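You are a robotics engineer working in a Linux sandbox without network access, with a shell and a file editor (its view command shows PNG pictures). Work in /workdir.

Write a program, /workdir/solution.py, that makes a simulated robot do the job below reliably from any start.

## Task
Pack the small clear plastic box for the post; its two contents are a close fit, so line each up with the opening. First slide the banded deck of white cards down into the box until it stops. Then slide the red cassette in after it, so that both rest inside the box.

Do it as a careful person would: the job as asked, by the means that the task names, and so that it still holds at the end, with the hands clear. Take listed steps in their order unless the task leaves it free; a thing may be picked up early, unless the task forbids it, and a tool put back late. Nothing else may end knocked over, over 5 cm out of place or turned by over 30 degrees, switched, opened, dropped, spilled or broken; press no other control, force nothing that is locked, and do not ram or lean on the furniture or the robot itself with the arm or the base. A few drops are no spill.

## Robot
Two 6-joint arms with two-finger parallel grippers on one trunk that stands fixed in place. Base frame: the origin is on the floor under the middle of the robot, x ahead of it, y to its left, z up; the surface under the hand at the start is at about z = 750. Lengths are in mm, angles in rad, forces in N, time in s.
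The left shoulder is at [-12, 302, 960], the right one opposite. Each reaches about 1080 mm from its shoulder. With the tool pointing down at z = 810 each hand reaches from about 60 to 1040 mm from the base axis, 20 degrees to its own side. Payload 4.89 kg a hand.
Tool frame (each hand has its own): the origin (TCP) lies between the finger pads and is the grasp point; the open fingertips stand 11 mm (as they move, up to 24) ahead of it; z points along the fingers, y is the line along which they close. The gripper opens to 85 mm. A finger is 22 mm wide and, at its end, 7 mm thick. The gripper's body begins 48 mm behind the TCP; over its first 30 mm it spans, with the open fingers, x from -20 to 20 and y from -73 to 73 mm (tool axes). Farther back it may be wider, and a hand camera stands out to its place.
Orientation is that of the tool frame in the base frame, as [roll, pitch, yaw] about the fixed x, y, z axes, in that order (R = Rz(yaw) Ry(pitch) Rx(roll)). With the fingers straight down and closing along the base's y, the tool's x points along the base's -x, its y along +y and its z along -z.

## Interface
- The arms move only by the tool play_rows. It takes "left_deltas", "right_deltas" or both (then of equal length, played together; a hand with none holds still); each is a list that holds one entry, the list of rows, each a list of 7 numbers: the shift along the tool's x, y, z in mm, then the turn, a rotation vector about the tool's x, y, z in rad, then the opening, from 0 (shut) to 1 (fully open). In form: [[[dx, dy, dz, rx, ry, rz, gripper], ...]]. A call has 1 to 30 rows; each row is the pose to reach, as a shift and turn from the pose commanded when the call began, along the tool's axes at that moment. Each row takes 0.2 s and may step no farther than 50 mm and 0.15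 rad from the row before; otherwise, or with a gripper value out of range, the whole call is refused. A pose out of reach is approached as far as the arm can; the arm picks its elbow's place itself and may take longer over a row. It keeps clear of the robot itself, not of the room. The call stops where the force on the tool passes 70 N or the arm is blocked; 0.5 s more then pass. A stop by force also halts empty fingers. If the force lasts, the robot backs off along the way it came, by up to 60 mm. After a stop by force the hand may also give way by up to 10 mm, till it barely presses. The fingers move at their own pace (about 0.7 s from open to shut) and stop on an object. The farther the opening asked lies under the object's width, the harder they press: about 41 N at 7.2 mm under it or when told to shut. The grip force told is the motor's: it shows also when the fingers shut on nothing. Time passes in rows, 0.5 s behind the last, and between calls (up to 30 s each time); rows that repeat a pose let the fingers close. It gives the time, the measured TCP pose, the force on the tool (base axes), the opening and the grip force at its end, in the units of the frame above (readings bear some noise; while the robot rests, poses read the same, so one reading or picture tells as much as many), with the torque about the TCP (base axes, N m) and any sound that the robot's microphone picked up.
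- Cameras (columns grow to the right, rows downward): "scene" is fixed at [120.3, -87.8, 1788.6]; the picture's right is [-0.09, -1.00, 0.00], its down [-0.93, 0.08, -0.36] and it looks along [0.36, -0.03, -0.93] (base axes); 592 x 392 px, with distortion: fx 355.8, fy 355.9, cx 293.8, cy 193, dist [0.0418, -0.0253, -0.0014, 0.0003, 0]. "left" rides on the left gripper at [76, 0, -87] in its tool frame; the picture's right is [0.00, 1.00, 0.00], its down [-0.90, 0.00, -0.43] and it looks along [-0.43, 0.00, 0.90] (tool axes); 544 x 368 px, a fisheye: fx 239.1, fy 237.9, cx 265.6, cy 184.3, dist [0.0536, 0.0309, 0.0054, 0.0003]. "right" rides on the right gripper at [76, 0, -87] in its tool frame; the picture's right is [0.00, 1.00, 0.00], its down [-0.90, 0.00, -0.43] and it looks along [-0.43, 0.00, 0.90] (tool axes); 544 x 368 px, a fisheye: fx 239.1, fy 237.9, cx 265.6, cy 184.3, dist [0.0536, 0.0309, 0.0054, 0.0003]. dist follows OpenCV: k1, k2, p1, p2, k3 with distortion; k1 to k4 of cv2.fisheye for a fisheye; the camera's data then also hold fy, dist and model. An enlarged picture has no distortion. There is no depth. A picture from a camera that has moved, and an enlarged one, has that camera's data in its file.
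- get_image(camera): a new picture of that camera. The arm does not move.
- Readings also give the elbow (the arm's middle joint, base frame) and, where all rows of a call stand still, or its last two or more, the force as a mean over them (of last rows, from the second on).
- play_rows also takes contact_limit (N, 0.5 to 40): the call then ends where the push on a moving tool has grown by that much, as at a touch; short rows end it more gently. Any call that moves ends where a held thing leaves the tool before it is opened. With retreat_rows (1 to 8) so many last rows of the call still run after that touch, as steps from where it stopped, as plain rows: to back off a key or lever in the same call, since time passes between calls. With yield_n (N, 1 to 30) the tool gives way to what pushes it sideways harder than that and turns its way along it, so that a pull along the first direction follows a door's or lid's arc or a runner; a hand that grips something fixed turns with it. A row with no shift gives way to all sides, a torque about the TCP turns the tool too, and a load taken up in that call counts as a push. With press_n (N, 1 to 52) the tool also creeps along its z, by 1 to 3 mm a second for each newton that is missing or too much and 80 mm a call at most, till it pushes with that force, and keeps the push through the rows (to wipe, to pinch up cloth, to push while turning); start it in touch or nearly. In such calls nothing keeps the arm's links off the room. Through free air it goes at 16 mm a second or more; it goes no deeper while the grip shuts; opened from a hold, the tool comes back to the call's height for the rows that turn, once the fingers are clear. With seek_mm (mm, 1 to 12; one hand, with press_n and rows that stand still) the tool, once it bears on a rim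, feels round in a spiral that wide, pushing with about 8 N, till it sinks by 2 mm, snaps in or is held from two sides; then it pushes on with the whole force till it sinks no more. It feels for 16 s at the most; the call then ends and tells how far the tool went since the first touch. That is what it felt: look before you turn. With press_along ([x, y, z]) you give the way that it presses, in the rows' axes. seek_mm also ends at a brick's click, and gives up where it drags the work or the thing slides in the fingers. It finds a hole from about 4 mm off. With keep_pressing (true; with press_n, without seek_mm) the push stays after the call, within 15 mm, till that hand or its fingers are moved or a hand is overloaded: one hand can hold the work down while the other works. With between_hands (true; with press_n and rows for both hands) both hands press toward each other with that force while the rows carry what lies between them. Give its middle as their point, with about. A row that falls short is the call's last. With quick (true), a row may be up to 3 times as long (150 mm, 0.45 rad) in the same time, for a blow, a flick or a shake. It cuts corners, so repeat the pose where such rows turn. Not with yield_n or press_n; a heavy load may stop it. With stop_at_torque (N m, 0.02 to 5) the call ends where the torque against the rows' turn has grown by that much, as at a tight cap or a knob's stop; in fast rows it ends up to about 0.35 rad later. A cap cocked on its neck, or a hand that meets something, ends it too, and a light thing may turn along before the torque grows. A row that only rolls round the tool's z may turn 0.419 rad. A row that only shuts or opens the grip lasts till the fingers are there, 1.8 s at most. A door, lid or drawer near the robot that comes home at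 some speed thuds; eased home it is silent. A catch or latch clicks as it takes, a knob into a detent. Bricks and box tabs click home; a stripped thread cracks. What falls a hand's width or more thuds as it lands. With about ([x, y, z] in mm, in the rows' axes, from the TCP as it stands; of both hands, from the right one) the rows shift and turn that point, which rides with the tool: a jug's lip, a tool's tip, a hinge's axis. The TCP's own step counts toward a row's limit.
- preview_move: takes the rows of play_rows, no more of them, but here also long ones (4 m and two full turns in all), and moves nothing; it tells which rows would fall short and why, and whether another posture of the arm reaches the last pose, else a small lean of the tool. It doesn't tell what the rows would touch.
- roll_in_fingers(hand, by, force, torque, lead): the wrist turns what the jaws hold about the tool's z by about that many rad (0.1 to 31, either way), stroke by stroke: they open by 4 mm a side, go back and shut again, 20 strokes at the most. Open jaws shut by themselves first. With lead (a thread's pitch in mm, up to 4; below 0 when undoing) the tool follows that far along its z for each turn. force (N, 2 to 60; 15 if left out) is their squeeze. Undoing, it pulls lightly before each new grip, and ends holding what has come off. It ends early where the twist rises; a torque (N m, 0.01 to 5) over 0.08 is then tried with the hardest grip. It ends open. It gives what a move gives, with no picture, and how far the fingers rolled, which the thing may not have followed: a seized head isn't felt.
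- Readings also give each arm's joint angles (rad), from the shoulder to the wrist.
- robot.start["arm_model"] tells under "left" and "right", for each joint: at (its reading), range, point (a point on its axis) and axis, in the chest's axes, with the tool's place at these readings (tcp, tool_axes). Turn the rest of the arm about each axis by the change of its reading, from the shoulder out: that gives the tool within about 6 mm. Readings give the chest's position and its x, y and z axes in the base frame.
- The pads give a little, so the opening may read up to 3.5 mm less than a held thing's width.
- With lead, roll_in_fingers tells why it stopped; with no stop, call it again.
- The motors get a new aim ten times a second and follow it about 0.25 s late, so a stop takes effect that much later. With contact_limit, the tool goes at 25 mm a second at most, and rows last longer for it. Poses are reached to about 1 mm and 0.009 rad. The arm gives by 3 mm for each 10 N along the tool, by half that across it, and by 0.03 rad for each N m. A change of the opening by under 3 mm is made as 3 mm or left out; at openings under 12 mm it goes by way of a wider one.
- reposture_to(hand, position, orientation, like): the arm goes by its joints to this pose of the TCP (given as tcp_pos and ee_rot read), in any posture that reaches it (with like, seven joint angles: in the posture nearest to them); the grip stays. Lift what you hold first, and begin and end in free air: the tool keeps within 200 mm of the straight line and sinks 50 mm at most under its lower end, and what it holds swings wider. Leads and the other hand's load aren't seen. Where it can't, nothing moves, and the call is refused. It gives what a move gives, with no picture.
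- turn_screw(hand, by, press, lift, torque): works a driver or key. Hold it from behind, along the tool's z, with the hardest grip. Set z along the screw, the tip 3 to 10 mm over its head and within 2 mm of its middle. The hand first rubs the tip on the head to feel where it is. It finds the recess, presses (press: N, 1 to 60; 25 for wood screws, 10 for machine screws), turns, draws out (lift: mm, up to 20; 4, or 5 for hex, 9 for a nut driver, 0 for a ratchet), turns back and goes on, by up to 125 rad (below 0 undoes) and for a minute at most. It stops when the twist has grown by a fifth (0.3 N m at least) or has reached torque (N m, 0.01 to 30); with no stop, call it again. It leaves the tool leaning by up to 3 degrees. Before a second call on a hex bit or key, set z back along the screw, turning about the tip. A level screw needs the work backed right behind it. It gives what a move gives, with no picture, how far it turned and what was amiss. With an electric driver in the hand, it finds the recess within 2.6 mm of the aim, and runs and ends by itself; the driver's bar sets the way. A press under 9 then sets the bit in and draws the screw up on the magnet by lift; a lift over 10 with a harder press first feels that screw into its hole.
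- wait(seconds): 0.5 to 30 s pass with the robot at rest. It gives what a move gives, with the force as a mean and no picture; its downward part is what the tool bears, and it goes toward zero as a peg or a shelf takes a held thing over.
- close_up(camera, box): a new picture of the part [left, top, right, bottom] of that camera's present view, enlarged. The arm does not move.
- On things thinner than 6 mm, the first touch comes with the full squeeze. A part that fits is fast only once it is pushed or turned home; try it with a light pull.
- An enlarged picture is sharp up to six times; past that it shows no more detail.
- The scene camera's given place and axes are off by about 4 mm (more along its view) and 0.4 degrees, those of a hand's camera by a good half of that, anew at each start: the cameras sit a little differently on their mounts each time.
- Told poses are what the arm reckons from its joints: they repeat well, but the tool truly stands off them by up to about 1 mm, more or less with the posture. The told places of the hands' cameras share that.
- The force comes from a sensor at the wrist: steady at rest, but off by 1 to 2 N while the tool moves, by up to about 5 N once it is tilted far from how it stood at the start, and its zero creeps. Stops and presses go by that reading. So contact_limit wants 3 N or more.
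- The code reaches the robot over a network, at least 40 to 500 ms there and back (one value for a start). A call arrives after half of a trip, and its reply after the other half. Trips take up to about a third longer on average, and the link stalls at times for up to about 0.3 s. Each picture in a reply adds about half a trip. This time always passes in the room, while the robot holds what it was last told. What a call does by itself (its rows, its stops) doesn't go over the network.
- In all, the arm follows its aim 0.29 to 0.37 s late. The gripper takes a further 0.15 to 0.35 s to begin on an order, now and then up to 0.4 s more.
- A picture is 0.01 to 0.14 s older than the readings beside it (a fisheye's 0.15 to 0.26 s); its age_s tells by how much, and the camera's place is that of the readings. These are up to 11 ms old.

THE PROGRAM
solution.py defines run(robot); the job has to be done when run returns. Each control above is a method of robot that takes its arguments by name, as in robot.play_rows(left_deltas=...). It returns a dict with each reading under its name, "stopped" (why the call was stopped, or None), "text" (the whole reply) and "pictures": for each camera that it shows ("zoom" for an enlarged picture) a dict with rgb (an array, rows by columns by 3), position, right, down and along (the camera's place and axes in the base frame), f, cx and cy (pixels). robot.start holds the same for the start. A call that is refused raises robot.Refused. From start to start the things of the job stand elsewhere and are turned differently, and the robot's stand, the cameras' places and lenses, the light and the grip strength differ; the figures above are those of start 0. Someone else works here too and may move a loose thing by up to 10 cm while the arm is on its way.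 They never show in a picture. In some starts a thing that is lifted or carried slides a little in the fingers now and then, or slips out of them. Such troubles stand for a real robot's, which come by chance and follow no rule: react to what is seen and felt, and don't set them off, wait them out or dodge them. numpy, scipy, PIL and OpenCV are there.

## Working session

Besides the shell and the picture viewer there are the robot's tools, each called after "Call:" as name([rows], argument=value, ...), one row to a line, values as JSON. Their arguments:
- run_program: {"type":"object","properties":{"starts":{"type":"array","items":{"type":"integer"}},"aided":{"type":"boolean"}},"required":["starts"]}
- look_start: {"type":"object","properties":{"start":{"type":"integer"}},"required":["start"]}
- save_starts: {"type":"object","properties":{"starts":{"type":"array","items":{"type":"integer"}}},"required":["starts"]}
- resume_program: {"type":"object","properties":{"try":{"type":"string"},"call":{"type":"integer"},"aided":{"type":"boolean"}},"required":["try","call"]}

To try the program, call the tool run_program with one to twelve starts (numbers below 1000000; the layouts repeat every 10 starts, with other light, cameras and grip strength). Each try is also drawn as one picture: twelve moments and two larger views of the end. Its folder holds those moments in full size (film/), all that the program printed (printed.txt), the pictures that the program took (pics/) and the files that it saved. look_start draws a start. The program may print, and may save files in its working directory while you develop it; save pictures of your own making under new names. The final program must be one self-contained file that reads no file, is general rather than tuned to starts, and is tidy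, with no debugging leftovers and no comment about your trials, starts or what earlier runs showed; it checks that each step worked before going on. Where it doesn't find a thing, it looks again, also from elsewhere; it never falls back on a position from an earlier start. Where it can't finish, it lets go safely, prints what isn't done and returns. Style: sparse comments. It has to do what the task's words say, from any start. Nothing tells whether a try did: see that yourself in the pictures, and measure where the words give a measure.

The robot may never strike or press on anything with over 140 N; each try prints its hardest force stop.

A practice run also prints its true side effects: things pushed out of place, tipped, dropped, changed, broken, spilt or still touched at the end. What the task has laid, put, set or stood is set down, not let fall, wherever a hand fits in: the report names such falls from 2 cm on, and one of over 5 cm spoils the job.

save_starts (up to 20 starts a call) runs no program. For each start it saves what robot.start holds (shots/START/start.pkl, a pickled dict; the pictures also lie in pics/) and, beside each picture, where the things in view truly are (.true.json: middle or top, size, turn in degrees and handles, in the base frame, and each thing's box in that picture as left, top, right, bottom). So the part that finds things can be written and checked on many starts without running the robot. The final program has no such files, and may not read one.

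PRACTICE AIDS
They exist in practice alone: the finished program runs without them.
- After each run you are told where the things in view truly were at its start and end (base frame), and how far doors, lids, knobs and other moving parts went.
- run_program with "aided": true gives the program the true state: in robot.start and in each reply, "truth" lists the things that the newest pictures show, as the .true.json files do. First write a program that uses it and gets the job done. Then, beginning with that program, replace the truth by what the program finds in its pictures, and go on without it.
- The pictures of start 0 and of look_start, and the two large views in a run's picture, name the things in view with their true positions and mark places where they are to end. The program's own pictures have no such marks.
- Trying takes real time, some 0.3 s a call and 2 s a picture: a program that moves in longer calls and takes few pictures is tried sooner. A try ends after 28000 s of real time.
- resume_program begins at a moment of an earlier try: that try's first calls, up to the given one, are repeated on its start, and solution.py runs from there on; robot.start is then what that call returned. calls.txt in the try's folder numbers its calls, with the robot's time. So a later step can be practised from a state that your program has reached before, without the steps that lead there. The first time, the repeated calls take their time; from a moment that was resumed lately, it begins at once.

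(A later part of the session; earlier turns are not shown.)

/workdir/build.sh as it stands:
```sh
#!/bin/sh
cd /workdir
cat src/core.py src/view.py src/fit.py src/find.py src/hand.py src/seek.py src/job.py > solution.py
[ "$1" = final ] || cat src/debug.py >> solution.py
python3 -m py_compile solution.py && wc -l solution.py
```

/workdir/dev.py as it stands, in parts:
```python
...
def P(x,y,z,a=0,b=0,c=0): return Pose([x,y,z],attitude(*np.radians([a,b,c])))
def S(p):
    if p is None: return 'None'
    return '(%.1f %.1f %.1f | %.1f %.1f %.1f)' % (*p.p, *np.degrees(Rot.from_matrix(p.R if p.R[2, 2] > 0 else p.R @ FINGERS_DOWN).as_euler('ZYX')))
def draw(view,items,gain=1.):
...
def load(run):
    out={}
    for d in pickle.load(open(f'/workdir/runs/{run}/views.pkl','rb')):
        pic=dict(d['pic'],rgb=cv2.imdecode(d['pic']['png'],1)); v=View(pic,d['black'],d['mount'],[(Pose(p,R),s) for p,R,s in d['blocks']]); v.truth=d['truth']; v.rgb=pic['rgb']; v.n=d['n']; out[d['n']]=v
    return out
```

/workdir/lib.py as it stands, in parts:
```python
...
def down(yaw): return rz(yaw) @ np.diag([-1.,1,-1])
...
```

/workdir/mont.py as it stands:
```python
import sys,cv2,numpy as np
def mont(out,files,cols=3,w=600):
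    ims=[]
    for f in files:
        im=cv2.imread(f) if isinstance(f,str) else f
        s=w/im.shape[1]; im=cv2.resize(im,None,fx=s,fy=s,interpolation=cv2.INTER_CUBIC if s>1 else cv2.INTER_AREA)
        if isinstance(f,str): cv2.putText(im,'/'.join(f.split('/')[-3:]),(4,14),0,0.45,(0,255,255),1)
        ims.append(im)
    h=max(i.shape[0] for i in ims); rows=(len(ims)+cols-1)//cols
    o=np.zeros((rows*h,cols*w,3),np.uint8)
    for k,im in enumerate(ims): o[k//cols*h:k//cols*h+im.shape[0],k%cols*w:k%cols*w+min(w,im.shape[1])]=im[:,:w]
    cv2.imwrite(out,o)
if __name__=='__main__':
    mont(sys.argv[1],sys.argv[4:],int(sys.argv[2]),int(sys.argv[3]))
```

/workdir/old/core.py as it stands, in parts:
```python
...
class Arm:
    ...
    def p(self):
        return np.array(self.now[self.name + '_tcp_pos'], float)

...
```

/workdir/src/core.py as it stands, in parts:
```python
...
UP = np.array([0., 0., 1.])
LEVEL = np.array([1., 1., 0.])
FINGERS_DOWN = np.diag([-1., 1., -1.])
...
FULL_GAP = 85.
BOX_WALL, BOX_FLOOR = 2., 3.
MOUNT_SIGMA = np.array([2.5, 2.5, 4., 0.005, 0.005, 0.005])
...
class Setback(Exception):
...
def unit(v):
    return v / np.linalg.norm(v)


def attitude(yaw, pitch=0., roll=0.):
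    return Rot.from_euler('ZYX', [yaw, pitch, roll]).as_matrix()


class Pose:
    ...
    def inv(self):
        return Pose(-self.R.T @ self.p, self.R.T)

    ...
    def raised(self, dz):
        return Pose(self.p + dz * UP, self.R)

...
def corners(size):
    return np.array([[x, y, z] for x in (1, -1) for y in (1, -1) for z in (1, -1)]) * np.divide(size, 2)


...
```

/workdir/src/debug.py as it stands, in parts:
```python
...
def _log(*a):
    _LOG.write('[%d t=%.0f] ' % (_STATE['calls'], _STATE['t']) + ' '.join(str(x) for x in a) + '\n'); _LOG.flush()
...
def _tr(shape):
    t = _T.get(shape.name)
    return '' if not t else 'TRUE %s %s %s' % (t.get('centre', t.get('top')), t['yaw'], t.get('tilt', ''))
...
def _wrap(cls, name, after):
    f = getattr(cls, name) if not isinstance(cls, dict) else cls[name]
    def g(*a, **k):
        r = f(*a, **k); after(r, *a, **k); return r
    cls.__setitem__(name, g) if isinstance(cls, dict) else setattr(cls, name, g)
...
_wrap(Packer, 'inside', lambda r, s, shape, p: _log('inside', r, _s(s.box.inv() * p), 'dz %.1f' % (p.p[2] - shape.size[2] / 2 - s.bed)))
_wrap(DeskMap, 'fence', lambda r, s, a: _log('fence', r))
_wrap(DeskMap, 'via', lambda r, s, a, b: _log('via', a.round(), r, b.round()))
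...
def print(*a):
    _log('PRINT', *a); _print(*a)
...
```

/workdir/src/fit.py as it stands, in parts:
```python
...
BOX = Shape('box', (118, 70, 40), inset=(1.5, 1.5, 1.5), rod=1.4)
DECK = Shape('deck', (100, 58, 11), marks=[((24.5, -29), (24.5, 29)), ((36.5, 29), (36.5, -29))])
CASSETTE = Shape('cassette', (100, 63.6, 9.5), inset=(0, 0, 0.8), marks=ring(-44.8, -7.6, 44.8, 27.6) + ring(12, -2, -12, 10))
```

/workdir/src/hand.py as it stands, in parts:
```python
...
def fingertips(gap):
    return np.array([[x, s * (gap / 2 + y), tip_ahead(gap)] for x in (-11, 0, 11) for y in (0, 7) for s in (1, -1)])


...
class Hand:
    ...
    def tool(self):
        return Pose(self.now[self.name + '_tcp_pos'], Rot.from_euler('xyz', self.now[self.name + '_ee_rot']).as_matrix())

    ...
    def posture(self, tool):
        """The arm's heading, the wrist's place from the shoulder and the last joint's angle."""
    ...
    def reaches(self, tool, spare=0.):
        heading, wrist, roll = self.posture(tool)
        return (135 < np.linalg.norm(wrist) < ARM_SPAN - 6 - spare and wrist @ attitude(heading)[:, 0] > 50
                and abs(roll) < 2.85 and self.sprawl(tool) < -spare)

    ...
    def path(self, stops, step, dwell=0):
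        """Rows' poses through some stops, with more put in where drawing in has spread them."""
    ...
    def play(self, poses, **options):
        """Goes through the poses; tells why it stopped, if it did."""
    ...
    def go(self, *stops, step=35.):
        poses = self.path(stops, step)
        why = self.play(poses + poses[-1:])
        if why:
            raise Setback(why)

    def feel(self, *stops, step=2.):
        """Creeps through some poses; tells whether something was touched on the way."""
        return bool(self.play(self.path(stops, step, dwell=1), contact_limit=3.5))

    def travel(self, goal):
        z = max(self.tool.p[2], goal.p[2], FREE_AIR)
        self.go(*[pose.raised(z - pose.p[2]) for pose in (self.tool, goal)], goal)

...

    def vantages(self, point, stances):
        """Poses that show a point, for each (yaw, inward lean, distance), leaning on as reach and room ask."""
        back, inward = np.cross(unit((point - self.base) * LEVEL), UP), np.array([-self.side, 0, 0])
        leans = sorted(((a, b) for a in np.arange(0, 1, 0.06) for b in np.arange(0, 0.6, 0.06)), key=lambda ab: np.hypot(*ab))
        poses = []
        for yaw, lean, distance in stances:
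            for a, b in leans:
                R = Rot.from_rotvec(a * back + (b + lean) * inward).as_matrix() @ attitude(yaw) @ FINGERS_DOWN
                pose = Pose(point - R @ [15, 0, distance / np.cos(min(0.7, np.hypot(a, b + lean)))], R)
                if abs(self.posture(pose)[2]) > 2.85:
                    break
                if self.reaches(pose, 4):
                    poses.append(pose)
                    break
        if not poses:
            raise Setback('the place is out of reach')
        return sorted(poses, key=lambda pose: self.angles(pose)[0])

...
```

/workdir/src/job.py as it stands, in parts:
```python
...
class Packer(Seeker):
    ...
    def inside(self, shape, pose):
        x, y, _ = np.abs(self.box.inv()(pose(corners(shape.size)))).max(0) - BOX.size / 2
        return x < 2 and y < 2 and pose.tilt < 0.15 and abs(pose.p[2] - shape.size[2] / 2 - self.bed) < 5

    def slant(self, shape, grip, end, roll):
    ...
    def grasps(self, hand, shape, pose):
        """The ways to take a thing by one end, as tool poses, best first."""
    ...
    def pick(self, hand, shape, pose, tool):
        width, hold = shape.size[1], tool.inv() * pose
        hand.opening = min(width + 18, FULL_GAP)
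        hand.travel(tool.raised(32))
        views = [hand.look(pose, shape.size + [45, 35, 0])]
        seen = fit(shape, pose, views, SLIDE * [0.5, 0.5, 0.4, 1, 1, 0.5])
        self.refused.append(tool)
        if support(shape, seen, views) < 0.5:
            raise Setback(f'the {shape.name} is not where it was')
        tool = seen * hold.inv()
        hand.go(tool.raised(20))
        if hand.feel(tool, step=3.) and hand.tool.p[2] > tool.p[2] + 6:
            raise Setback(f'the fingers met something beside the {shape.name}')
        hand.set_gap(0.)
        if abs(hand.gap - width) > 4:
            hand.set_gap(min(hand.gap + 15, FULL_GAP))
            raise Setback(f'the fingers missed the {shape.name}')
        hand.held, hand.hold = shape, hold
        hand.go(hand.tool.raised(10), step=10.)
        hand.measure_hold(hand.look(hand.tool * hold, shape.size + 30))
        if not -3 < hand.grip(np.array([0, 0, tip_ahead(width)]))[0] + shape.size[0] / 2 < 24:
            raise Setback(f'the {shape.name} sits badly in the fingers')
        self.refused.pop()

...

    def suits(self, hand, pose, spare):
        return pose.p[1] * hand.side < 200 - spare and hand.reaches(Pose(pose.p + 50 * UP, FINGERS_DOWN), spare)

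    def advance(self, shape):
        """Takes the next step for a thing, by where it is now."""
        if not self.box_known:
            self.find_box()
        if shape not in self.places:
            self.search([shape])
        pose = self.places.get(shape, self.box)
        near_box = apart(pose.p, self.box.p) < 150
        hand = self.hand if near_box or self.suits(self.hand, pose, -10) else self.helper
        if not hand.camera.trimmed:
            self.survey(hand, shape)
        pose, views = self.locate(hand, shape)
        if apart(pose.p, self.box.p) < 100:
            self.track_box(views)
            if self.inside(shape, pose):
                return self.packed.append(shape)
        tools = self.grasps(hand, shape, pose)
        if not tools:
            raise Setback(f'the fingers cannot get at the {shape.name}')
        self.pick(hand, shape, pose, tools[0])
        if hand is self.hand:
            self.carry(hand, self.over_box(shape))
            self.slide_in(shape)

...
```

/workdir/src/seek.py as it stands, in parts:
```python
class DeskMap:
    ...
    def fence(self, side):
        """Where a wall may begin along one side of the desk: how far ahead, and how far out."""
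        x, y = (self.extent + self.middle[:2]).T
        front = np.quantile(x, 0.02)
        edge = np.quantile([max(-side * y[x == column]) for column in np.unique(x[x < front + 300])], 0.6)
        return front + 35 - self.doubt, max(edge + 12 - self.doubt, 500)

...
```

```bash
cd /workdir && grep -v spot runs/013_start75/log.txt | cut -c1-220; ls runs/013_start75 runs/013_start65 runs/013_start65/film; python3 - <<'E'
from dev import *
V=load('013_start65')
print(V[69].truth)
ims=[draw(V[n],[]) for n in (69,72,76,78)]
cv2.imwrite('/tmp/a.png',np.vstack([np.hstack([cv2.resize(i,(900,610)) for i in ims[:2]]),np.hstack([cv2.resize(i,(900,610)) for i in ims[2:]])]))
E
```

```text
[13 t=7] fence (np.float64(599.0), np.float64(572.0))
[17 t=38] locate right box (1063.1 -357.2 802.0 | 70.1 0.0 0.0) sup 0.62 TRUE [1062.0, -358.0, 784.0] -110.0 
[29 t=61] survey (1063.2 -356.8 802.2 | 70.4 0.0 0.0) TRUE [1062.0, -358.0, 784.0] -110.0  mount [ 0.66 -0.05  1.2 ] [ 0.02 -0.03 -0.3 ]
[29 t=61] fence (np.float64(606.6282765715005), np.float64(595.0330249948067))
[33 t=71] locate right deck (782.9 129.2 756.0 | 2.3 0.0 0.0) sup 0.82 TRUE [783.0, 128.0, 755.0] 2.0 0
[37 t=80] feel False (744.1 127.9 772.5 | 2.2 0.0 -0.2) goal (743.7 128.0 773.0 | 2.2 0.0 0.0) [0.4, -0.8, 0.0] wrist [ 724.  -37. 1015.]
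[40 t=84] hold #40 sup 0.82 grip (-40.6 -0.3 16.8 | 0.1 -0.2 -0.1) item (784.4 129.7 765.5 | 2.1 0.2 -0.1) low 759.7 TRUE [783.0, 128.0, 765.0] 2.0 0
[40 t=84] via [784. 130. 765.] [ 800. -200.  750.] [1056. -378.  886.]
[43 t=93] hold #43 sup 0.74 grip (-40.1 -1.2 17.9 | -0.0 -3.5 0.0) item (1058.1 -376.3 884.3 | -107.9 11.1 24.9) low 857.8 TRUE [1057.0, -377.0, 884.0] -108.0 27
[43 t=93] track #43 (1062.7 -357.1 802.3 | 70.3 0.0 0.0) sup 0.57 TRUE [1062.0, -358.0, 784.0] -110.0 
[45 t=103] feel False (1063.2 -332.2 855.7 | -111.0 25.5 17.7) goal (1063.6 -333.0 855.0 | -111.0 25.6 17.5) [1.4, -1.4, 3.8] wrist [ 852. -520. 1022.]
[46 t=103] hold #46 sup 0.72 grip (-39.8 -1.5 17.4 | 0.0 -3.5 0.1) item (1060.4 -360.1 822.4 | -109.8 28.8 18.1) low 785.8 TRUE [1059.0, -361.0, 822.0] -110.0 34
[52 t=114] locate right deck (1063.1 -357.0 791.1 | -110.6 0.0 0.0) sup 0.71 TRUE [1062.0, -358.0, 791.0] -111.0 0
[52 t=114] track #50,52 (1062.9 -356.7 802.4 | 70.3 0.0 0.0) sup 0.60 TRUE [1062.0, -358.0, 784.0] -110.0 
[52 t=114] inside True (-0.2 -0.2 -11.3 | 179.1 0.0 0.0) dz 0.2
[56 t=124] locate right cassette (620.1 -389.4 754.2 | -65.6 0.0 0.0) sup 0.78 TRUE [619.0, -390.0, 755.0] -66.0 0
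[61 t=140] feel False (635.6 -423.5 770.3 | 114.7 -0.4 -0.1) goal (635.5 -423.8 770.4 | 114.4 0.0 0.0) [0.0, -0.6, -0.3] wrist [ 507. -531. 1013.]
[64 t=144] hold #64 sup 0.71 grip (-40.2 0.3 15.7 | -0.1 -0.7 -0.3) item (619.0 -387.0 764.4 | -65.2 -0.4 -0.2) low 759.2 TRUE [619.0, -389.0, 764.0] -66.0 0
[64 t=144] via [ 619. -387.  764.] [ 880. -260.  750.] [1055. -377.  887.]
[67 t=155] hold #67 sup 0.71 grip (-40.1 -1.3 16.6 | -0.2 -4.1 -0.4) item (1058.6 -377.9 885.0 | 71.8 -11.3 -26.6) low 857.1 TRUE [1057.0, -377.0, 885.0] 71.0 28
[67 t=155] track #67 (1064.3 -357.8 802.3 | 69.3 0.0 0.0) sup 0.58 TRUE [1062.0, -358.0, 784.0] -110.0 
[69 t=163] feel False (1067.2 -326.4 857.6 | -112.8 17.1 22.7) goal (1067.4 -325.6 857.4 | -112.7 17.3 23.0) [-0.3, -1.5, 2.0] wrist [ 857. -478. 1025.]
[70 t=163] hold #70 sup 0.65 grip (-40.2 -0.9 16.7 | -0.2 -4.2 -0.4) item (1062.8 -359.2 829.4 | 69.2 -20.8 -23.8) low 795.5 TRUE [1061.0, -359.0, 830.0] 69.0 31
[76 t=174] locate right cassette (1064.2 -353.0 805.7 | 69.6 0.2 -6.7) sup 0.61 TRUE [1063.0, -354.0, 805.0] 69.0 8
[76 t=174] track #74,76 (1062.1 -356.3 802.7 | 69.7 0.0 0.0) sup 0.57 TRUE [1061.0, -358.0, 784.0] -111.0 
[76 t=174] inside True (3.9 -0.8 3.1 | -0.1 0.2 -6.7) dz 4.3
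[77 t=185] PRINT the deck is in the box
[77 t=185] PRINT the cassette is in the box
[77 t=185] END real 217 cpu 29
runs/013_start65:
calls.txt
deskmap.png
film
film.png
log.txt
pics
printed.txt
solution.py
views.pkl

runs/013_start65/film:
00_0s.png
01_21s.png
02_37s.png
03_58s.png
04_81s.png
05_107s.png
06_131s.png
07_157s.png
08_195s.png
09_239s.png
10_288s.png
11_338s.png

runs/013_start75:
calls.txt
deskmap.png
film
film.png
log.txt
pics
printed.txt
solution.py
views.pkl
{'deck': {'name': 'banded card deck', 'centre': [1064.0, -357.0, 791.0], 'size': [100.0, 58.0, 11.0], 'yaw': -110.0, 'tilt': 0, 'foot_top_z': [785.0, 796.0]}, 'box': {'name': 'clear card box', 'top': [1062.0, -358.0, 784.0], 'size': [110.0, 62.0], 'yaw': -110.0}, 'cassette': {'name': 'cassette', 'centre': [1055.0, -378.0, 886.0], 'size': [100.0, 64.0, 10.0], 'yaw': -110.0, 'tilt': 25, 'foot_top_z': [862.0, 910.0]}}
```

View /tmp/a.png

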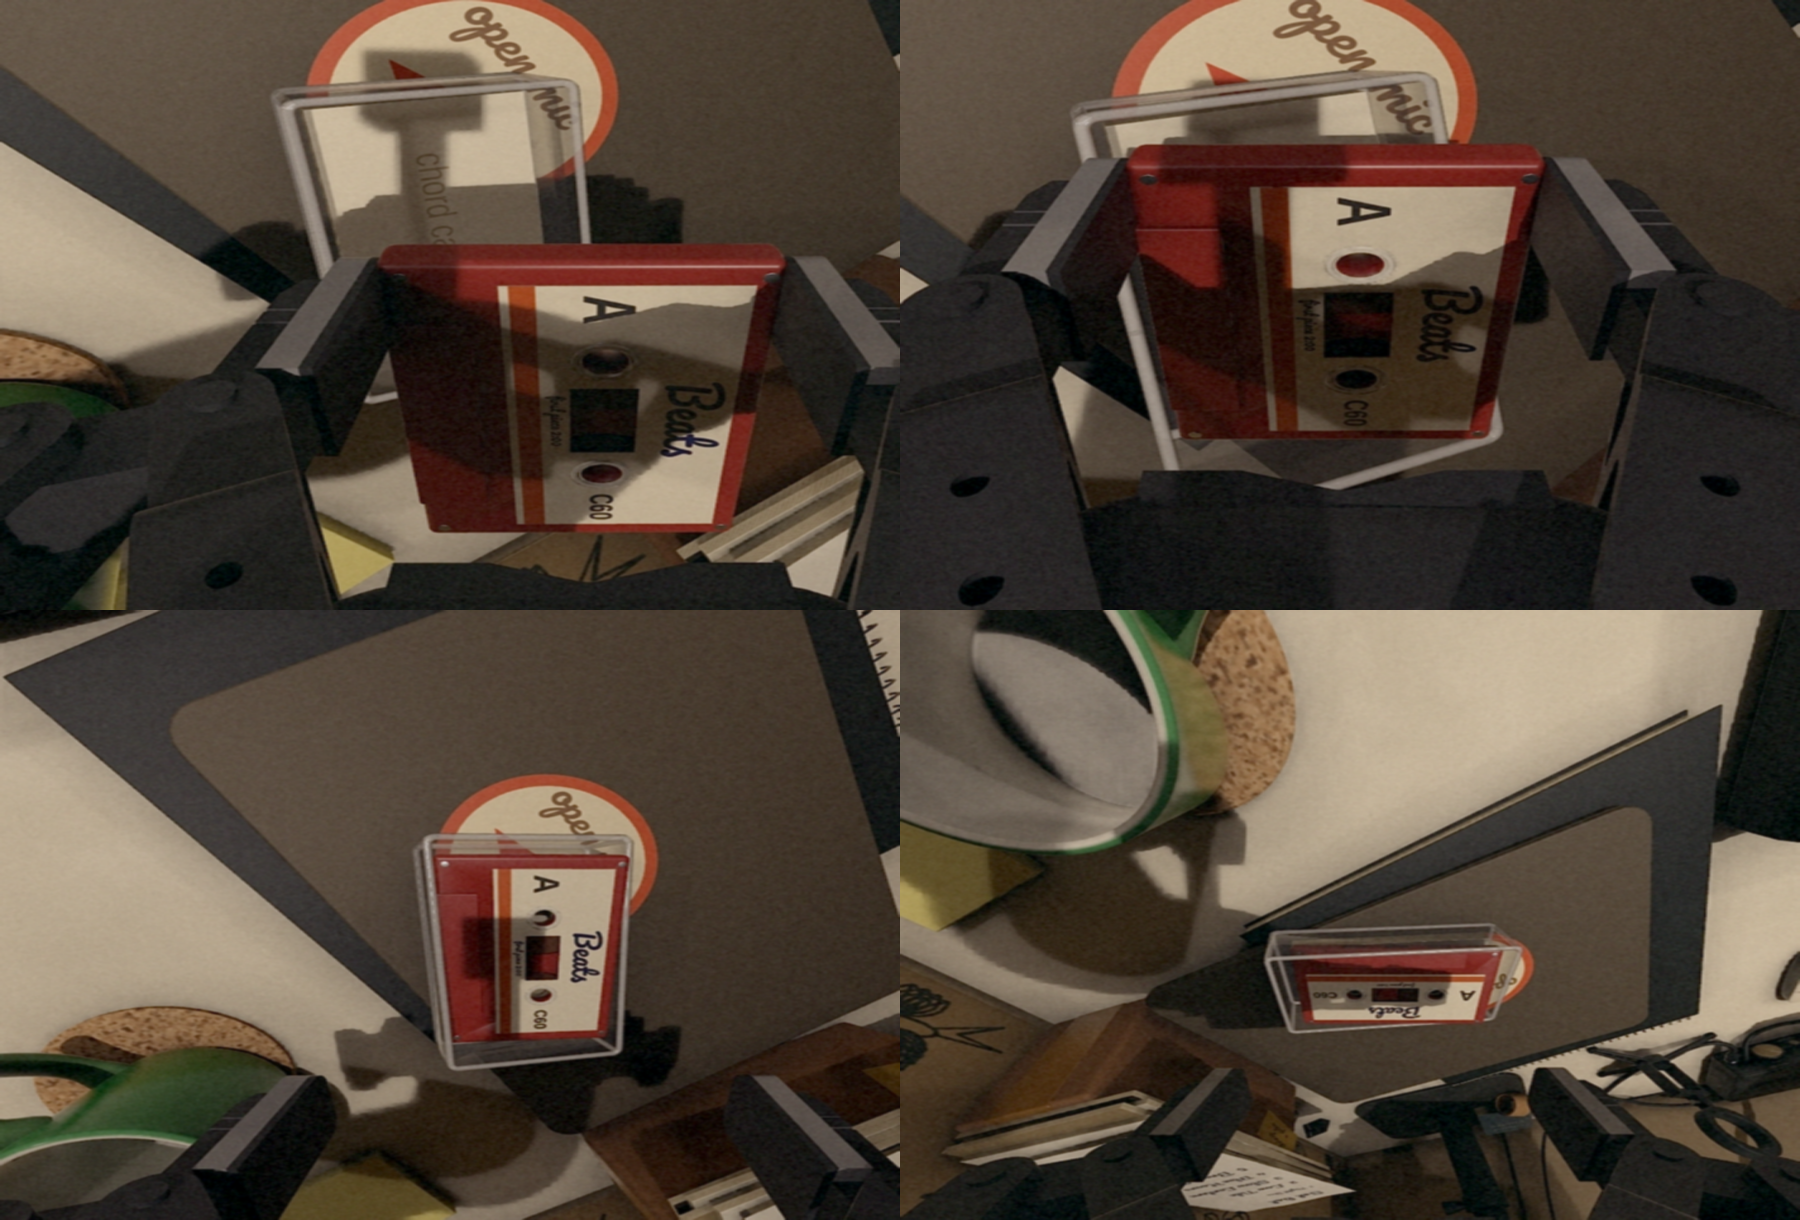

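```bash
cd /workdir && for d in runs/01[1-3]*; do echo $d $(grep -h "inside" $d/log.txt | head -3 | cut -d']' -f2 | tr '\n' ' '); done; grep -v "spot\|via\|fence" runs/013_start69/log.txt | cut -c1-200; grep -h "text\|PRINT" runs/013_start6[13678]/log.txt | cut -c1-200
```

```text
runs/011_start42 inside True (3.1 0.4 -11.1 | 0.1 0.0 0.0) dz 0.4 inside True (-1.9 -0.4 -1.6 | -0.1 0.0 0.0) dz -0.3
runs/011_start44 inside True (3.3 0.1 -11.1 | 179.9 0.0 0.0) dz 0.4 inside True (-2.1 -0.5 -1.8 | -0.3 0.0 0.0) dz -0.5
runs/011_start45
runs/011_start50 inside True (3.0 0.8 -11.2 | 179.0 0.0 0.0) dz 0.3 inside True (-1.8 -0.5 -1.6 | -0.5 0.0 0.0) dz -0.3
runs/012_start54 inside True (3.3 -0.3 -11.1 | -179.9 0.0 0.0) dz 0.4 inside True (-2.2 -0.4 -1.8 | -0.6 0.0 0.0) dz -0.6
runs/012_start55 inside True (0.5 -0.8 -11.2 | 178.9 0.0 0.0) dz 0.3 inside True (4.6 -0.7 -0.9 | 0.2 0.0 0.0) dz 0.4
runs/013_start61 inside True (3.1 -1.0 -11.2 | 0.6 0.0 0.0) dz 0.3 inside True (-1.6 -0.6 -1.6 | -0.1 0.0 0.0) dz -0.4
runs/013_start63 inside True (4.4 -0.2 -11.6 | 180.0 0.0 0.0) dz -0.1 inside True (-1.1 -0.1 -0.9 | 179.7 0.0 0.0) dz 0.3
runs/013_start65 inside True (2.2 -1.1 -11.4 | -179.4 0.0 0.0) dz 0.1 inside False (0.7 -0.5 9.9 | -179.8 7.5 8.4) dz 11.1 inside False (0.9 -0.6 9.9 | 179.9 7.2 8.1) dz 11.2
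runs/013_start66 inside True (3.6 -1.0 -11.7 | 0.5 0.0 0.0) dz -0.2 inside True (-1.8 -0.2 -1.6 | 179.8 0.0 0.0) dz -0.3
runs/013_start67 inside True (2.7 0.6 -11.0 | 179.3 0.0 0.0) dz 0.5 inside True (-1.4 -0.3 -1.3 | 179.9 0.0 0.0) dz -0.1
runs/013_start68 inside True (1.6 -0.9 -11.0 | 0.4 0.0 0.0) dz 0.5 inside True (-1.3 -0.3 -1.3 | -0.3 0.0 0.0) dz -0.1
runs/013_start69 inside True (2.7 0.7 -10.8 | -0.7 0.0 0.0) dz 0.7 inside True (0.2 -0.7 -1.6 | -0.2 0.0 0.0) dz -0.3
runs/013_start75 inside True (-0.2 -0.2 -11.3 | 179.1 0.0 0.0) dz 0.2 inside True (3.9 -0.8 3.1 | -0.1 0.2 -6.7) dz 4.3
[22 t=43] locate right box (761.3 -358.7 800.9 | 70.4 0.0 0.0) sup 0.48 TRUE [762.0, -358.0, 784.0] -110.0 
[36 t=70] survey (760.8 -357.8 802.7 | 70.0 0.0 0.0) TRUE [762.0, -358.0, 784.0] -110.0  mount [-0.2  -3.   -3.17] [-0.11  0.21  0.4 ]
[40 t=80] locate right deck (459.3 -57.3 756.1 | 66.5 0.0 0.0) sup 0.78 TRUE [461.0, -57.0, 755.0] 66.0 0
[44 t=89] feel False (443.7 -93.5 773.3 | 66.6 0.0 -0.3) goal (443.9 -93.7 773.5 | 66.4 0.0 0.0) [0.3, 0.1, 0.8] wrist [ 409. -257. 1015.]
[47 t=92] hold #47 sup 0.81 grip (-40.8 -0.5 17.1 | 0.3 0.1 -0.1) item (459.5 -56.0 765.5 | 66.3 -0.0 -0.0) low 760.0 TRUE [461.0, -56.0, 765.0] 66.0 0
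[48 t=94]   STOP stopped in row 5 (right hand): the held thing left the tool [446.8, -103.8, 890.7] [0.3, 0.3, 0.4] 4.0
[48 t=94] PRINT the deck slipped out of the fingers
[52 t=102] locate right deck (453.5 -67.5 756.8 | 65.2 0.0 0.0) sup 0.78 TRUE [455.0, -67.0, 755.0] 65.0 0
[56 t=113] feel False (436.7 -103.4 773.2 | 65.2 -0.2 0.1) goal (437.0 -103.2 773.6 | 65.4 0.0 0.0) [0.6, 0.2, 1.0] wrist [ 400. -268. 1015.]
[59 t=116] hold #59 sup 0.81 grip (-40.7 -0.6 17.6 | 0.1 -0.2 0.2) item (453.4 -66.3 765.8 | 65.1 -0.0 -0.1) low 760.2 TRUE [454.0, -66.0, 765.0] 65.0 0
[60 t=118]   STOP stopped in row 5 (right hand): the held thing left the tool [429.4, -116.2, 891.2] [0.3, 0.3, 0.4] 8.8
[60 t=118] PRINT the deck slipped out of the fingers
[64 t=125] locate right deck (446.1 -78.8 756.2 | 63.5 0.0 0.0) sup 0.77 TRUE [448.0, -78.0, 755.0] 64.0 0
[68 t=135] feel False (428.9 -113.7 774.1 | 63.7 0.5 0.3) goal (428.6 -114.2 773.5 | 63.7 0.0 0.0) [-0.1, -0.4, 1.2] wrist [ 393. -275. 1017.]
[71 t=139] hold #71 sup 0.80 grip (-39.7 -0.4 18.3 | 0.4 0.7 0.2) item (445.9 -77.7 765.4 | 63.5 -0.2 0.2) low 759.6 TRUE [447.0, -78.0, 765.0] 63.0 0
[72 t=141]   STOP stopped in row 4 (right hand): the held thing left the tool [428.1, -114.0, 872.8] [0.0, -0.2, -0.3] 4.0
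[72 t=141] PRINT the deck slipped out of the fingers
[76 t=147] locate right deck (444.1 -80.0 756.6 | 64.0 0.0 0.0) sup 0.81 TRUE [446.0, -80.0, 755.0] 64.0 0
[80 t=158] feel False (427.3 -115.2 774.3 | 64.2 0.1 0.1) goal (427.1 -115.7 773.5 | 64.2 0.0 0.0) [0.0, -0.3, 1.1] wrist [ 389. -278. 1017.]
[83 t=161] hold #83 sup 0.80 grip (-40.0 -0.6 18.7 | 0.3 0.4 -0.0) item (444.1 -78.9 765.5 | 64.0 -0.2 0.1) low 759.7 TRUE [445.0, -79.0, 765.0] 64.0 0
[84 t=164]   STOP stopped in row 7 (right hand): the held thing left the tool [389.2, -192.3, 892.0] [-0.2, 0.3, 0.3] 4.0
[84 t=164]   text heard: thud [389.2, -192.3, 892.0] [-3.135, -0.007, -1.923]
[84 t=164] PRINT the deck slipped out of the fingers
[88 t=170] locate right deck (440.7 -86.5 756.3 | 64.5 0.0 0.0) sup 0.88 TRUE [442.0, -86.0, 755.0] 65.0 0
[92 t=181] feel False (423.6 -122.2 773.4 | 64.7 -0.2 0.2) goal (423.9 -122.4 773.4 | 64.5 0.0 0.0) [0.3, -0.2, 1.1] wrist [ 383. -285. 1015.]
[95 t=185] hold #95 sup 0.80 grip (-40.4 -0.6 17.6 | 0.4 -0.2 -0.0) item (440.7 -85.6 765.8 | 64.4 0.1 0.1) low 760.2 TRUE [442.0, -86.0, 765.0] 64.0 0
[97 t=190] hold #97 sup 0.86 grip (-40.7 -1.0 17.6 | 0.3 -3.2 0.0) item (768.1 -337.8 873.7 | 70.0 11.1 -0.2) low 858.5 TRUE [769.0, -338.0, 872.0] 70.0 11
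[97 t=190] track #97 (760.8 -357.9 802.9 | 70.0 0.0 0.0) sup 0.76 TRUE [762.0, -358.0, 784.0] -110.0 
[100 t=201]   STOP stopped in row 4 (right hand): touch [753.9, -379.6, 848.7] [-2.2, 0.2, 1.9] 58.0
[100 t=201] feel True (753.9 -379.6 848.7 | 70.2 24.0 0.3) goal (753.4 -379.5 846.7 | 70.3 23.8 0.2) [-2.2, 0.2, 1.9] wrist [ 689. -421. 1085.]
[101 t=201] hold #101 sup 0.77 grip (-40.2 -1.1 17.5 | 0.3 -3.4 -0.0) item (762.3 -353.3 814.7 | 69.9 27.4 0.2) low 786.7 TRUE [763.0, -353.0, 813.0] 70.0 27
[107 t=212] locate right deck (760.9 -355.1 792.2 | 69.4 0.0 0.0) sup 0.70 TRUE [762.0, -355.0, 791.0] 69.0 0
[107 t=212] track #105,107 (760.6 -357.8 803.0 | 70.2 0.0 0.0) sup 0.59 TRUE [762.0, -358.0, 784.0] -110.0 
[107 t=212] inside True (2.7 0.7 -10.8 | -0.7 0.0 0.0) dz 0.7
[111 t=221] locate right cassette (293.7 -296.2 754.7 | -1.5 0.0 0.0) sup 0.78 TRUE [295.0, -296.0, 755.0] -2.0 0
[115 t=231]   text right hand out of reach, approached as far as the arm can: row 2 (row 2: the arm would meet the robot's body; short by 6.0 mm and 0.0 rad) [257.2, -295.6, 792.5] [-3.138, -0.14, 3.1
[115 t=231] feel False (257.2 -295.6 792.5 | -1.5 8.0 -0.2) goal (257.2 -295.1 772.4 | -1.5 8.0 0.0) [-0.5, -0.9, 1.2] wrist [ 186. -425. 1046.]
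[117 t=235] PRINT the fingers missed the cassette
[121 t=242] locate right cassette (293.6 -296.2 755.0 | -1.5 0.0 0.0) sup 0.76 TRUE [295.0, -296.0, 755.0] -2.0 0
[125 t=253] feel False (263.2 -296.1 773.3 | -1.4 24.9 -0.4) goal (263.4 -295.6 774.2 | -1.4 25.0 0.0) [-2.1, -0.9, 0.7] wrist [ 269. -428. 1035.]
[128 t=256] hold #128 sup 0.71 grip (-32.5 0.5 19.4 | 0.0 25.8 0.3) item (296.4 -297.4 764.6 | -1.1 -0.9 -0.6) low 758.7 TRUE [296.0, -297.0, 765.0] -1.0 0
[129 t=259]   STOP stopped in row 6 (right hand): the held thing left the tool [274.4, -279.2, 892.8] [-2.5, -1.2, 0.1] 29.5
[129 t=259] PRINT the cassette slipped out of the fingers
[133 t=265] locate right cassette (277.5 -296.4 755.4 | 11.1 0.0 0.0) sup 0.71 TRUE [279.0, -296.0, 755.0] 11.0 0
[137 t=276] feel False (244.6 -302.3 773.8 | 11.3 16.0 0.3) goal (244.6 -302.7 773.4 | 11.2 16.0 -0.0) [-1.0, -0.2, 1.0] wrist [ 212. -423. 1033.]
[140 t=280] hold #140 sup 0.73 grip (-35.1 0.5 18.0 | 0.1 15.1 0.4) item (278.4 -295.9 764.7 | 11.2 0.8 -0.1) low 759.2 TRUE [279.0, -296.0, 764.0] 11.0 0
[142 t=287] hold #142 sup 0.75 grip (-37.8 -1.0 20.3 | 0.2 7.2 0.8) item (766.9 -339.6 868.6 | 69.7 16.1 -0.6) low 849.9 TRUE [767.0, -341.0, 868.0] 70.0 18
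[142 t=287] track #142 (760.2 -358.8 803.1 | 70.2 0.0 0.0) sup 0.60 TRUE [762.0, -358.0, 784.0] -110.0 
[144 t=295] feel False (751.2 -385.1 847.4 | 70.6 24.0 0.5) goal (751.3 -385.0 846.4 | 70.5 24.7 0.9) [-2.2, 0.1, 3.3] wrist [ 686. -426. 1084.]
[145 t=295] hold #145 sup 0.66 grip (-37.7 -1.0 20.3 | 0.3 7.1 1.0) item (760.6 -356.4 817.0 | 70.3 16.9 -0.6) low 797.6 TRUE [761.0, -357.0, 816.0] 71.0 18
[151 t=306] locate right cassette (759.4 -359.8 801.0 | 70.8 0.0 0.0) sup 0.61 TRUE [760.0, -360.0, 801.0] 71.0 0
[151 t=306] track #149,151 (758.6 -359.8 802.6 | 70.9 0.0 0.0) sup 0.46 TRUE [761.0, -357.0, 784.0] -109.0 
[151 t=306] inside True (0.2 -0.7 -1.6 | -0.2 0.0 0.0) dz -0.3
[152 t=312] PRINT the deck is in the box
[152 t=312] PRINT the cassette is in the box
[152 t=312] END real 331 cpu 42
[34 t=76] PRINT the deck is not where it was
[46 t=101] PRINT the deck slipped out of the fingers
[58 t=123]   text heard: thud [484.3, -186.8, 890.1] [-3.141, -0.002, -1.719]
[58 t=123] PRINT the deck slipped out of the fingers
[104 t=223] PRINT the deck is in the box
[104 t=223] PRINT the cassette is in the box
[75 t=172] PRINT the deck is in the box
[75 t=172] PRINT the cassette is in the box
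[76 t=171] PRINT the deck is in the box
[76 t=171] PRINT the cassette is in the box
[74 t=161] PRINT the deck is in the box
[74 t=161] PRINT the cassette is in the box
[75 t=167] PRINT the deck is in the box
[75 t=167] PRINT the cassette is in the box
```

```bash
cd /workdir && sed -n 44,50p runs/013_start69/calls.txt | cut -c1-300; cat > solution.py <<'E'
def run(robot):
    print({k: v for k, v in robot.start.items() if 'grip' in k or 'gap' in k})
    for k in range(4):
        r = robot.play_rows(right_deltas=[[[0, 0, -3.0 * (i + 1), 0, 0, 0, 0] for i in range(10)]])
        print(r['stopped'], r['right_tcp_pos'], r['right_finger_gap'], r['right_grip_force'], [(t['centre'], t['tilt']) for t in r.get('truth') or [] if 'deck' in t['name']])
        if r['stopped']: return
    for k in range(4):
        r = robot.play_rows(right_deltas=[[[0, (-1) ** k * 35.0 * (i + 1), 0, 0, 0, 0, 0] for i in range(4)]])
        print(r['stopped'], r['right_tcp_pos'], r['right_finger_gap'], r['right_grip_force'], [(t['centre'], t['tilt']) for t in r.get('truth') or [] if 'deck' in t['name']])
        if r['stopped']: return
E
```

```text
44 88.9 s play_rows
45 91.1 s play_rows
46 92.5 s play_rows
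47 92.7 s close_up
48 94.5 s play_rows
49 97.0 s play_rows
50 97.2 s close_up
```

Call:
resume_program(try="013_start69", call=47, aided=true)

```text
start 69: the program ran to its end; ended at 96 s after 1 calls; force stops 0; side effects: none; picture: runs/014_start69/film.png
truly, at the start (base frame, mm): banded card deck middle [461.0, -57.0, 755.0], turned 66.0 degrees; clear card box top [762.0, -358.0, 784.0], turned -110.0 degrees; cassette middle [295.0, -296.0, 755.0], turned -2.0 degrees; fourth octave e key middle [627.0, -15.0, 799.0], turned to -0.0 degrees (shut 0.0, open 3.0); fourth octave f key middle [626.0, -35.0, 799.0], turned to -0.0 degrees (shut 0.0, open 3.0); fourth octave d key middle [628.0, 11.0, 799.0], turned to -0.0 degrees (shut 0.0, open 3.0); fourth octave c key middle [626.0, 37.0, 799.0], turned to -0.0 degrees (shut 0.0, open 3.0); fourth octave g key middle [628.0, -60.0, 799.0], turned to -0.0 degrees (shut 0.0, open 3.0); third octave b key middle [624.0, 57.0, 799.0], turned to -0.0 degrees (shut 0.0, open 3.0); fourth octave a key middle [629.0, -86.0, 799.0], turned to -0.0 degrees (shut 0.0, open 3.0); third octave a key middle [625.0, 82.0, 799.0], turned to -0.0 degrees (shut 0.0, open 3.0); fourth octave d sharp key middle [659.0, -3.0, 804.0], turned to -0.0 degrees (shut 0.0, open 3.0); fourth octave c sharp key middle [659.0, 26.0, 804.0], turned to -0.0 degrees (shut 0.0, open 3.0); mug middle [595.0, -380.0, 803.0], turned 110.0 degrees; fourth octave f sharp key middle [660.0, -45.0, 804.0], turned to -0.0 degrees (shut 0.0, open 3.0); fourth octave b key middle [628.0, -111.0, 799.0], turned to -0.0 degrees (shut 0.0, open 3.0)
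truly, at the end (base frame, mm): banded card deck middle [459.0, -61.0, 755.0], turned 67.0 degrees; clear card box top [762.0, -358.0, 784.0], turned -110.0 degrees; cassette middle [295.0, -296.0, 755.0], turned -2.0 degrees; fourth octave b key middle [628.0, -111.0, 799.0], turned to -0.0 degrees (shut 0.0, open 3.0); fourth octave a key middle [629.0, -86.0, 799.0], turned to -0.0 degrees (shut 0.0, open 3.0); fourth octave g key middle [628.0, -60.0, 799.0], turned to -0.0 degrees (shut 0.0, open 3.0); fourth octave f key middle [626.0, -35.0, 799.0], turned to -0.0 degrees (shut 0.0, open 3.0); fifth octave c key middle [637.0, -133.0, 799.0], turned to -0.0 degrees (shut 0.0, open 3.0); fourth octave e key middle [627.0, -15.0, 799.0], turned to -0.0 degrees (shut 0.0, open 3.0); fourth octave d key middle [628.0, 11.0, 799.0], turned to -0.0 degrees (shut 0.0, open 3.0); fourth octave a sharp key middle [662.0, -100.0, 804.0], turned to -0.0 degrees (shut 0.0, open 3.0); fourth octave g sharp key middle [661.0, -72.0, 804.0], turned to -0.0 degrees (shut 0.0, open 3.0); fourth octave f sharp key middle [660.0, -45.0, 804.0], turned to -0.0 degrees (shut 0.0, open 3.0); fourth octave c key middle [626.0, 37.0, 799.0], turned to -0.0 degrees (shut 0.0, open 3.0); fourth octave d sharp key middle [659.0, -3.0, 804.0], turned to -0.0 degrees (shut 0.0, open 3.0); third octave b key middle [624.0, 57.0, 799.0], turned to -0.0 degrees (shut 0.0, open 3.0)
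truly, parts that move: fourth octave e key turns from 0 (shut) to 3 (open) degrees: -0 at the start, -0 to -0 on the way, -0 at the end; fourth octave f key turns from 0 (shut) to 3 (open) degrees: -0 at the start, -0 to -0 on the way, -0 at the end; fourth octave d key turns from 0 (shut) to 3 (open) degrees: -0 at the start, -0 to -0 on the way, -0 at the end; fourth octave c key turns from 0 (shut) to 3 (open) degrees: -0 at the start, -0 to -0 on the way, -0 at the end; fourth octave g key turns from 0 (shut) to 3 (open) degrees: -0 at the start, -0 to -0 on the way, -0 at the end; third octave b key turns from 0 (shut) to 3 (open) degrees: -0 at the start, -0 to -0 on the way, -0 at the end; fourth octave a key turns from 0 (shut) to 3 (open) degrees: -0 at the start, -0 to -0 on the way, -0 at the end; third octave a key turns from 0 (shut) to 3 (open) degrees: -0 at the start, -0 to -0 on the way, -0 at the end
{'left_finger_gap': 85.2, 'left_grip_force': 0.0, 'right_finger_gap': 58.0, 'right_grip_force': 43.9}
stopped in row 10 (right hand): the held thing left the tool; the commanded pose is now the measured one [444.4, -93.9, 812.9] 36.0 1.7 [([459.0, -61.0, 755.0], 0)]
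```

```bash
cd /workdir && mkdir -p old3 && cp src/* old3/ && python3 - <<'E'
import re
def sub(f,a,b,n=1):
    s=open(f).read(); assert s.count(a)>=1,(f,a); open(f,'w').write(s.replace(a,b,n))
sub('src/core.py',"BOX_WALL, BOX_FLOOR = 2., 3.","BOX_WALL, BOX_FLOOR = 2.5, 3.")
sub('src/hand.py','''    def feel(self, *stops, step=2.):
        """Creeps through some poses; tells whether something was touched on the way."""
        return bool(self.play(self.path(stops, step, dwell=1), contact_limit=3.5))
''','''    def feel(self, *stops, step=2., force=3.5):
        """Creeps through some poses, till something pushes back with that force."""
        self.play(self.path(stops, step, dwell=1), contact_limit=force)
''')
sub('src/hand.py','''    def vantages(self, point, stances):
        """Poses that show a point, for each (yaw, inward lean, distance), leaning on as reach and room ask."""
        back, inward = np.cross(unit((point - self.base) * LEVEL), UP), np.array([-self.side, 0, 0])
        leans = sorted(((a, b) for a in np.arange(0, 1, 0.06) for b in np.arange(0, 0.6, 0.06)), key=lambda ab: np.hypot(*ab))
        poses = []
        for yaw, lean, distance in stances:
            for a, b in leans:
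                R = Rot.from_rotvec(a * back + (b + lean) * inward).as_matrix() @ attitude(yaw) @ FINGERS_DOWN
                pose = Pose(point - R @ [15, 0, distance / np.cos(min(0.7, np.hypot(a, b + lean)))], R)
''','''    def leanings(self, point, yaw, lean=0.):
        """Poses at a point that lean ever more towards the shoulder and away from the fence."""
        back, inward = np.cross(unit((point - self.base) * LEVEL), UP), np.array([-self.side, 0, 0])
        for a, b in sorted(((a, b) for a in np.arange(0, 1, 0.06) for b in np.arange(0, 0.6, 0.06)), key=lambda ab: np.hypot(*ab)):
            yield Pose(point, Rot.from_rotvec(a * back + (b + lean) * inward).as_matrix() @ attitude(yaw) @ FINGERS_DOWN)

    def vantages(self, point, stances):
        """Poses that show a point, for each (yaw, inward lean, distance), leaning on as reach and room ask."""
        poses = []
        for yaw, lean, distance in stances:
            for aim in self.leanings(point, yaw, lean):
                pose = aim * Pose([-15, 0, -distance / np.cos(min(0.7, aim.tilt))])
''')
sub('src/job.py','''        return x < 2 and y < 2 and pose.tilt < 0.15 and abs(pose.p[2] - shape.size[2] / 2 - self.bed) < 5
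''','''        return x < 2 and y < 2 and pose.tilt < 0.08 and abs(pose.p[2] - shape.size[2] / 2 - self.bed) < 2.5

    def dips_in(self, shape, pose):
        outline = self.box.inv()(pose(corners(shape.size)))
        low = outline[outline[:, 2] < outline[:, 2].min() + 2].mean(0)
        return (np.abs(low) < BOX.size / 2 + [2, 2, -4]).all()
''')
sub('src/job.py','''        if hand.feel(tool, step=3.) and hand.tool.p[2] > tool.p[2] + 6:
            raise Setback(f'the fingers met something beside the {shape.name}')
''','''        hand.feel(tool, step=3.)
        if hand.tool.p[2] > tool.p[2] + 6:
            raise Setback(f'the fingers did not get down beside the {shape.name}')
''')
sub('src/job.py','''    def suits(self, hand, pose, spare):''','''    def stroke(self, shape, pose, R):
        """For shut fingers turned by R: from where to where they push a leaning thing off the rim, or else down."""
        room, in_box = BOX.size[:2] / 2 - BOX_WALL, self.box.inv() * pose
        outline, tips = in_box(corners(shape.size)), fingertips(0.) @ R.T @ self.box.R
        over = np.maximum(np.abs(outline[:, :2]) - room - 1.5, 0) * (outline[:, 2:] > BOX.size[2] / 2 - 2)
        if over.any():
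            k = over.max(0).argmax()
            edge = np.average(outline[:, :2], 0, over[:, k])
            outward = np.eye(2)[k] * np.sign(edge[k])
            across = 0.7 * edge * (outward == 0) - (tips[:, :2].mean(0) * (outward == 0) + outward * (tips[:, :2] @ outward).min())
            stops = [(across + outward * (room[k] + d), self.rim + 2.5) for d in (over.max() + 15, -3)]
        else:
            top = self.bed + shape.size[2]
            drift = (R[:, 2] @ self.box.R)[:2] / R[2, 2] * (self.rim - top)
            high = np.clip(-250 * in_box.R[:2, 2], 15 - room - np.minimum(drift, 0), room - 15 - np.maximum(drift, 0)).clip(-30, 30)
            stops = [(high - tips[:, :2].mean(0), z) for z in (self.box.p[2] + outline[:, 2].max() + 3, top - 2)]
        return [Pose([*self.box(np.r_[xy, 0])[:2], z - tips[:, 2].min()], R) for xy, z in stops]

    def nudge(self, shape, pose):
        hand = self.hand
        aims = [aim for k in range(4) for aim in hand.leanings(self.box.p, self.box.yaw + k * np.pi / 2)]
        for aim in sorted(aims, key=lambda aim: aim.tilt + 0.02 * abs(hand.posture(aim)[2])):
            start, end = self.stroke(shape, pose, aim.R)
            if hand.reaches(start, 4) and hand.reaches(end, 4):
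                hand.opening = 0.
                hand.travel(start.raised(25))
                hand.feel(start, step=4.)
                hand.feel(end, step=1.5, force=20.)
                return hand.go(hand.tool.raised(50), step=15.)
        raise Setback(f'the fingers cannot get at the {shape.name}')

    def suits(self, hand, pose, spare):''')
sub('src/job.py','''        tools = self.grasps(hand, shape, pose)
        if not tools:
''','''        tools = self.grasps(hand, shape, pose)
        if self.dips_in(shape, pose) and (not tools or abs(np.sin(pose.yaw - self.box.yaw)) < 0.25):
            return self.nudge(shape, pose)
        if not tools:
''')
sub('src/debug.py',"_wrap(DeskMap, 'fence'","_wrap(Packer, 'nudge', lambda r, s, shape, p: _log('nudged', _tr(shape)))\n_wrap(DeskMap, 'fence'")
E
./build.sh; python3 - <<'E'
import sys; sys.path.insert(0,'/workdir')
from dev import *
class Rb: pass
r=Rb(); r.start=pickle.load(open(sorted(glob.glob('/workdir/shots/*/start.pkl'))[0],'rb'))
k=Packer(r); k.hand.fence=(608,587)
for box in (P(1062,-358,802.2,70),P(762,-358,802.2,70)):
  k.box=box; k.packed=[DECK]
  for name,pose in (('wedge',box*P(.7,-.5,9.9,180,7.5,8.4)),('wedge2',box*P(3.9,-.8,3.1,0,0.2,-6.7)),('end',box*P(-14,0,12,0,15,0)),('side',box*P(0,3,11,0,0,24)),('side2',box*P(0,-3,11,0,0,-24))):
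    hand=k.hand
    aims = [aim for j in range(4) for aim in hand.leanings(box.p, box.yaw + j * np.pi / 2)]
    t=time.time()
    for aim in sorted(aims, key=lambda aim: aim.tilt + 0.02 * abs(hand.posture(aim)[2])):
        start, end = k.stroke(CASSETTE, pose, aim.R)
        if hand.reaches(start, 4) and hand.reaches(end, 4): break
    else: print('none')
    f=lambda p:(box.inv()(p(fingertips(0.))).min(0),box.inv()(p(fingertips(0.))).max(0))
    print(name,k.dips_in(CASSETTE,pose),S(end),'tilt %.0f'%np.degrees(aim.tilt),*f(start),'->',*f(end),'%.2f'%(time.time()-t))
E
```

```text
1077 solution.py
wedge True (1076.1 -335.2 831.2 | -22.6 -29.4 10.0) tilt 31 [ 22.65 -27.35  28.69] [37.35 -7.65 41.61] -> [ 22.65 -27.35   1.5 ] [37.35 -7.65 14.42] 0.07
wedge2 True (1066.9 -365.5 831.4 | -22.6 -25.0 11.7) tilt 28 [ -8.2  -27.74  14.7 ] [ 6.46 -7.26 26.6 ] -> [ -8.2  -27.74   1.5 ] [ 6.46 -7.26 13.4 ] 0.07
end True (1034.1 -411.0 851.8 | -19.5 -19.3 -2.9) tilt 19 [-91.19 -10.44  22.5 ] [-77.03  10.44  30.44] -> [-67.66 -10.44  22.5 ] [-53.5   10.44  30.44] 0.05
side True (1042.3 -354.5 831.2 | -21.4 -18.8 8.5) tilt 21 [-7.19  1.23 31.27] [ 7.19 22.38 40.35] -> [-7.19  1.23  1.5 ] [ 7.19 22.38 10.57] 0.06
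side2 True (1067.2 -364.7 831.4 | -22.6 -25.0 11.7) tilt 28 [ -7.33 -27.74  31.27] [ 7.33 -7.26 43.17] -> [ -7.33 -27.74   1.5 ] [ 7.33 -7.26 13.4 ] 0.06
wedge True (788.7 -335.8 828.2 | -20.0 0.0 0.0) tilt 0 [ 23.   -28.5   28.69] [37.   -6.5  28.69] -> [ 23.  -28.5   1.5] [37.  -6.5  1.5] 0.03
wedge2 True (778.1 -364.8 828.2 | -20.0 0.0 0.0) tilt 0 [ -7.87 -28.5   14.7 ] [ 6.13 -6.5  14.7 ] -> [ -7.87 -28.5    1.5 ] [ 6.13 -6.5   1.5 ] 0.03
end True (739.8 -413.5 850.2 | -19.9 -4.3 -1.8) tilt 5 [-91.04 -10.98  22.5 ] [-77.03  10.98  24.58] -> [-67.52 -10.98  22.5 ] [-53.5   10.98  24.58] 0.03
side True (745.6 -352.0 828.2 | -20.0 0.0 0.0) tilt 0 [-7.    6.5  31.27] [ 7.   28.5  31.27] -> [-7.   6.5  1.5] [ 7.  28.5  1.5] 0.03
side2 True (778.4 -364.0 828.2 | -20.0 0.0 0.0) tilt 0 [ -7.   -28.5   31.27] [ 7.   -6.5  31.27] -> [ -7.  -28.5   1.5] [ 7.  -6.5  1.5] 0.03
```

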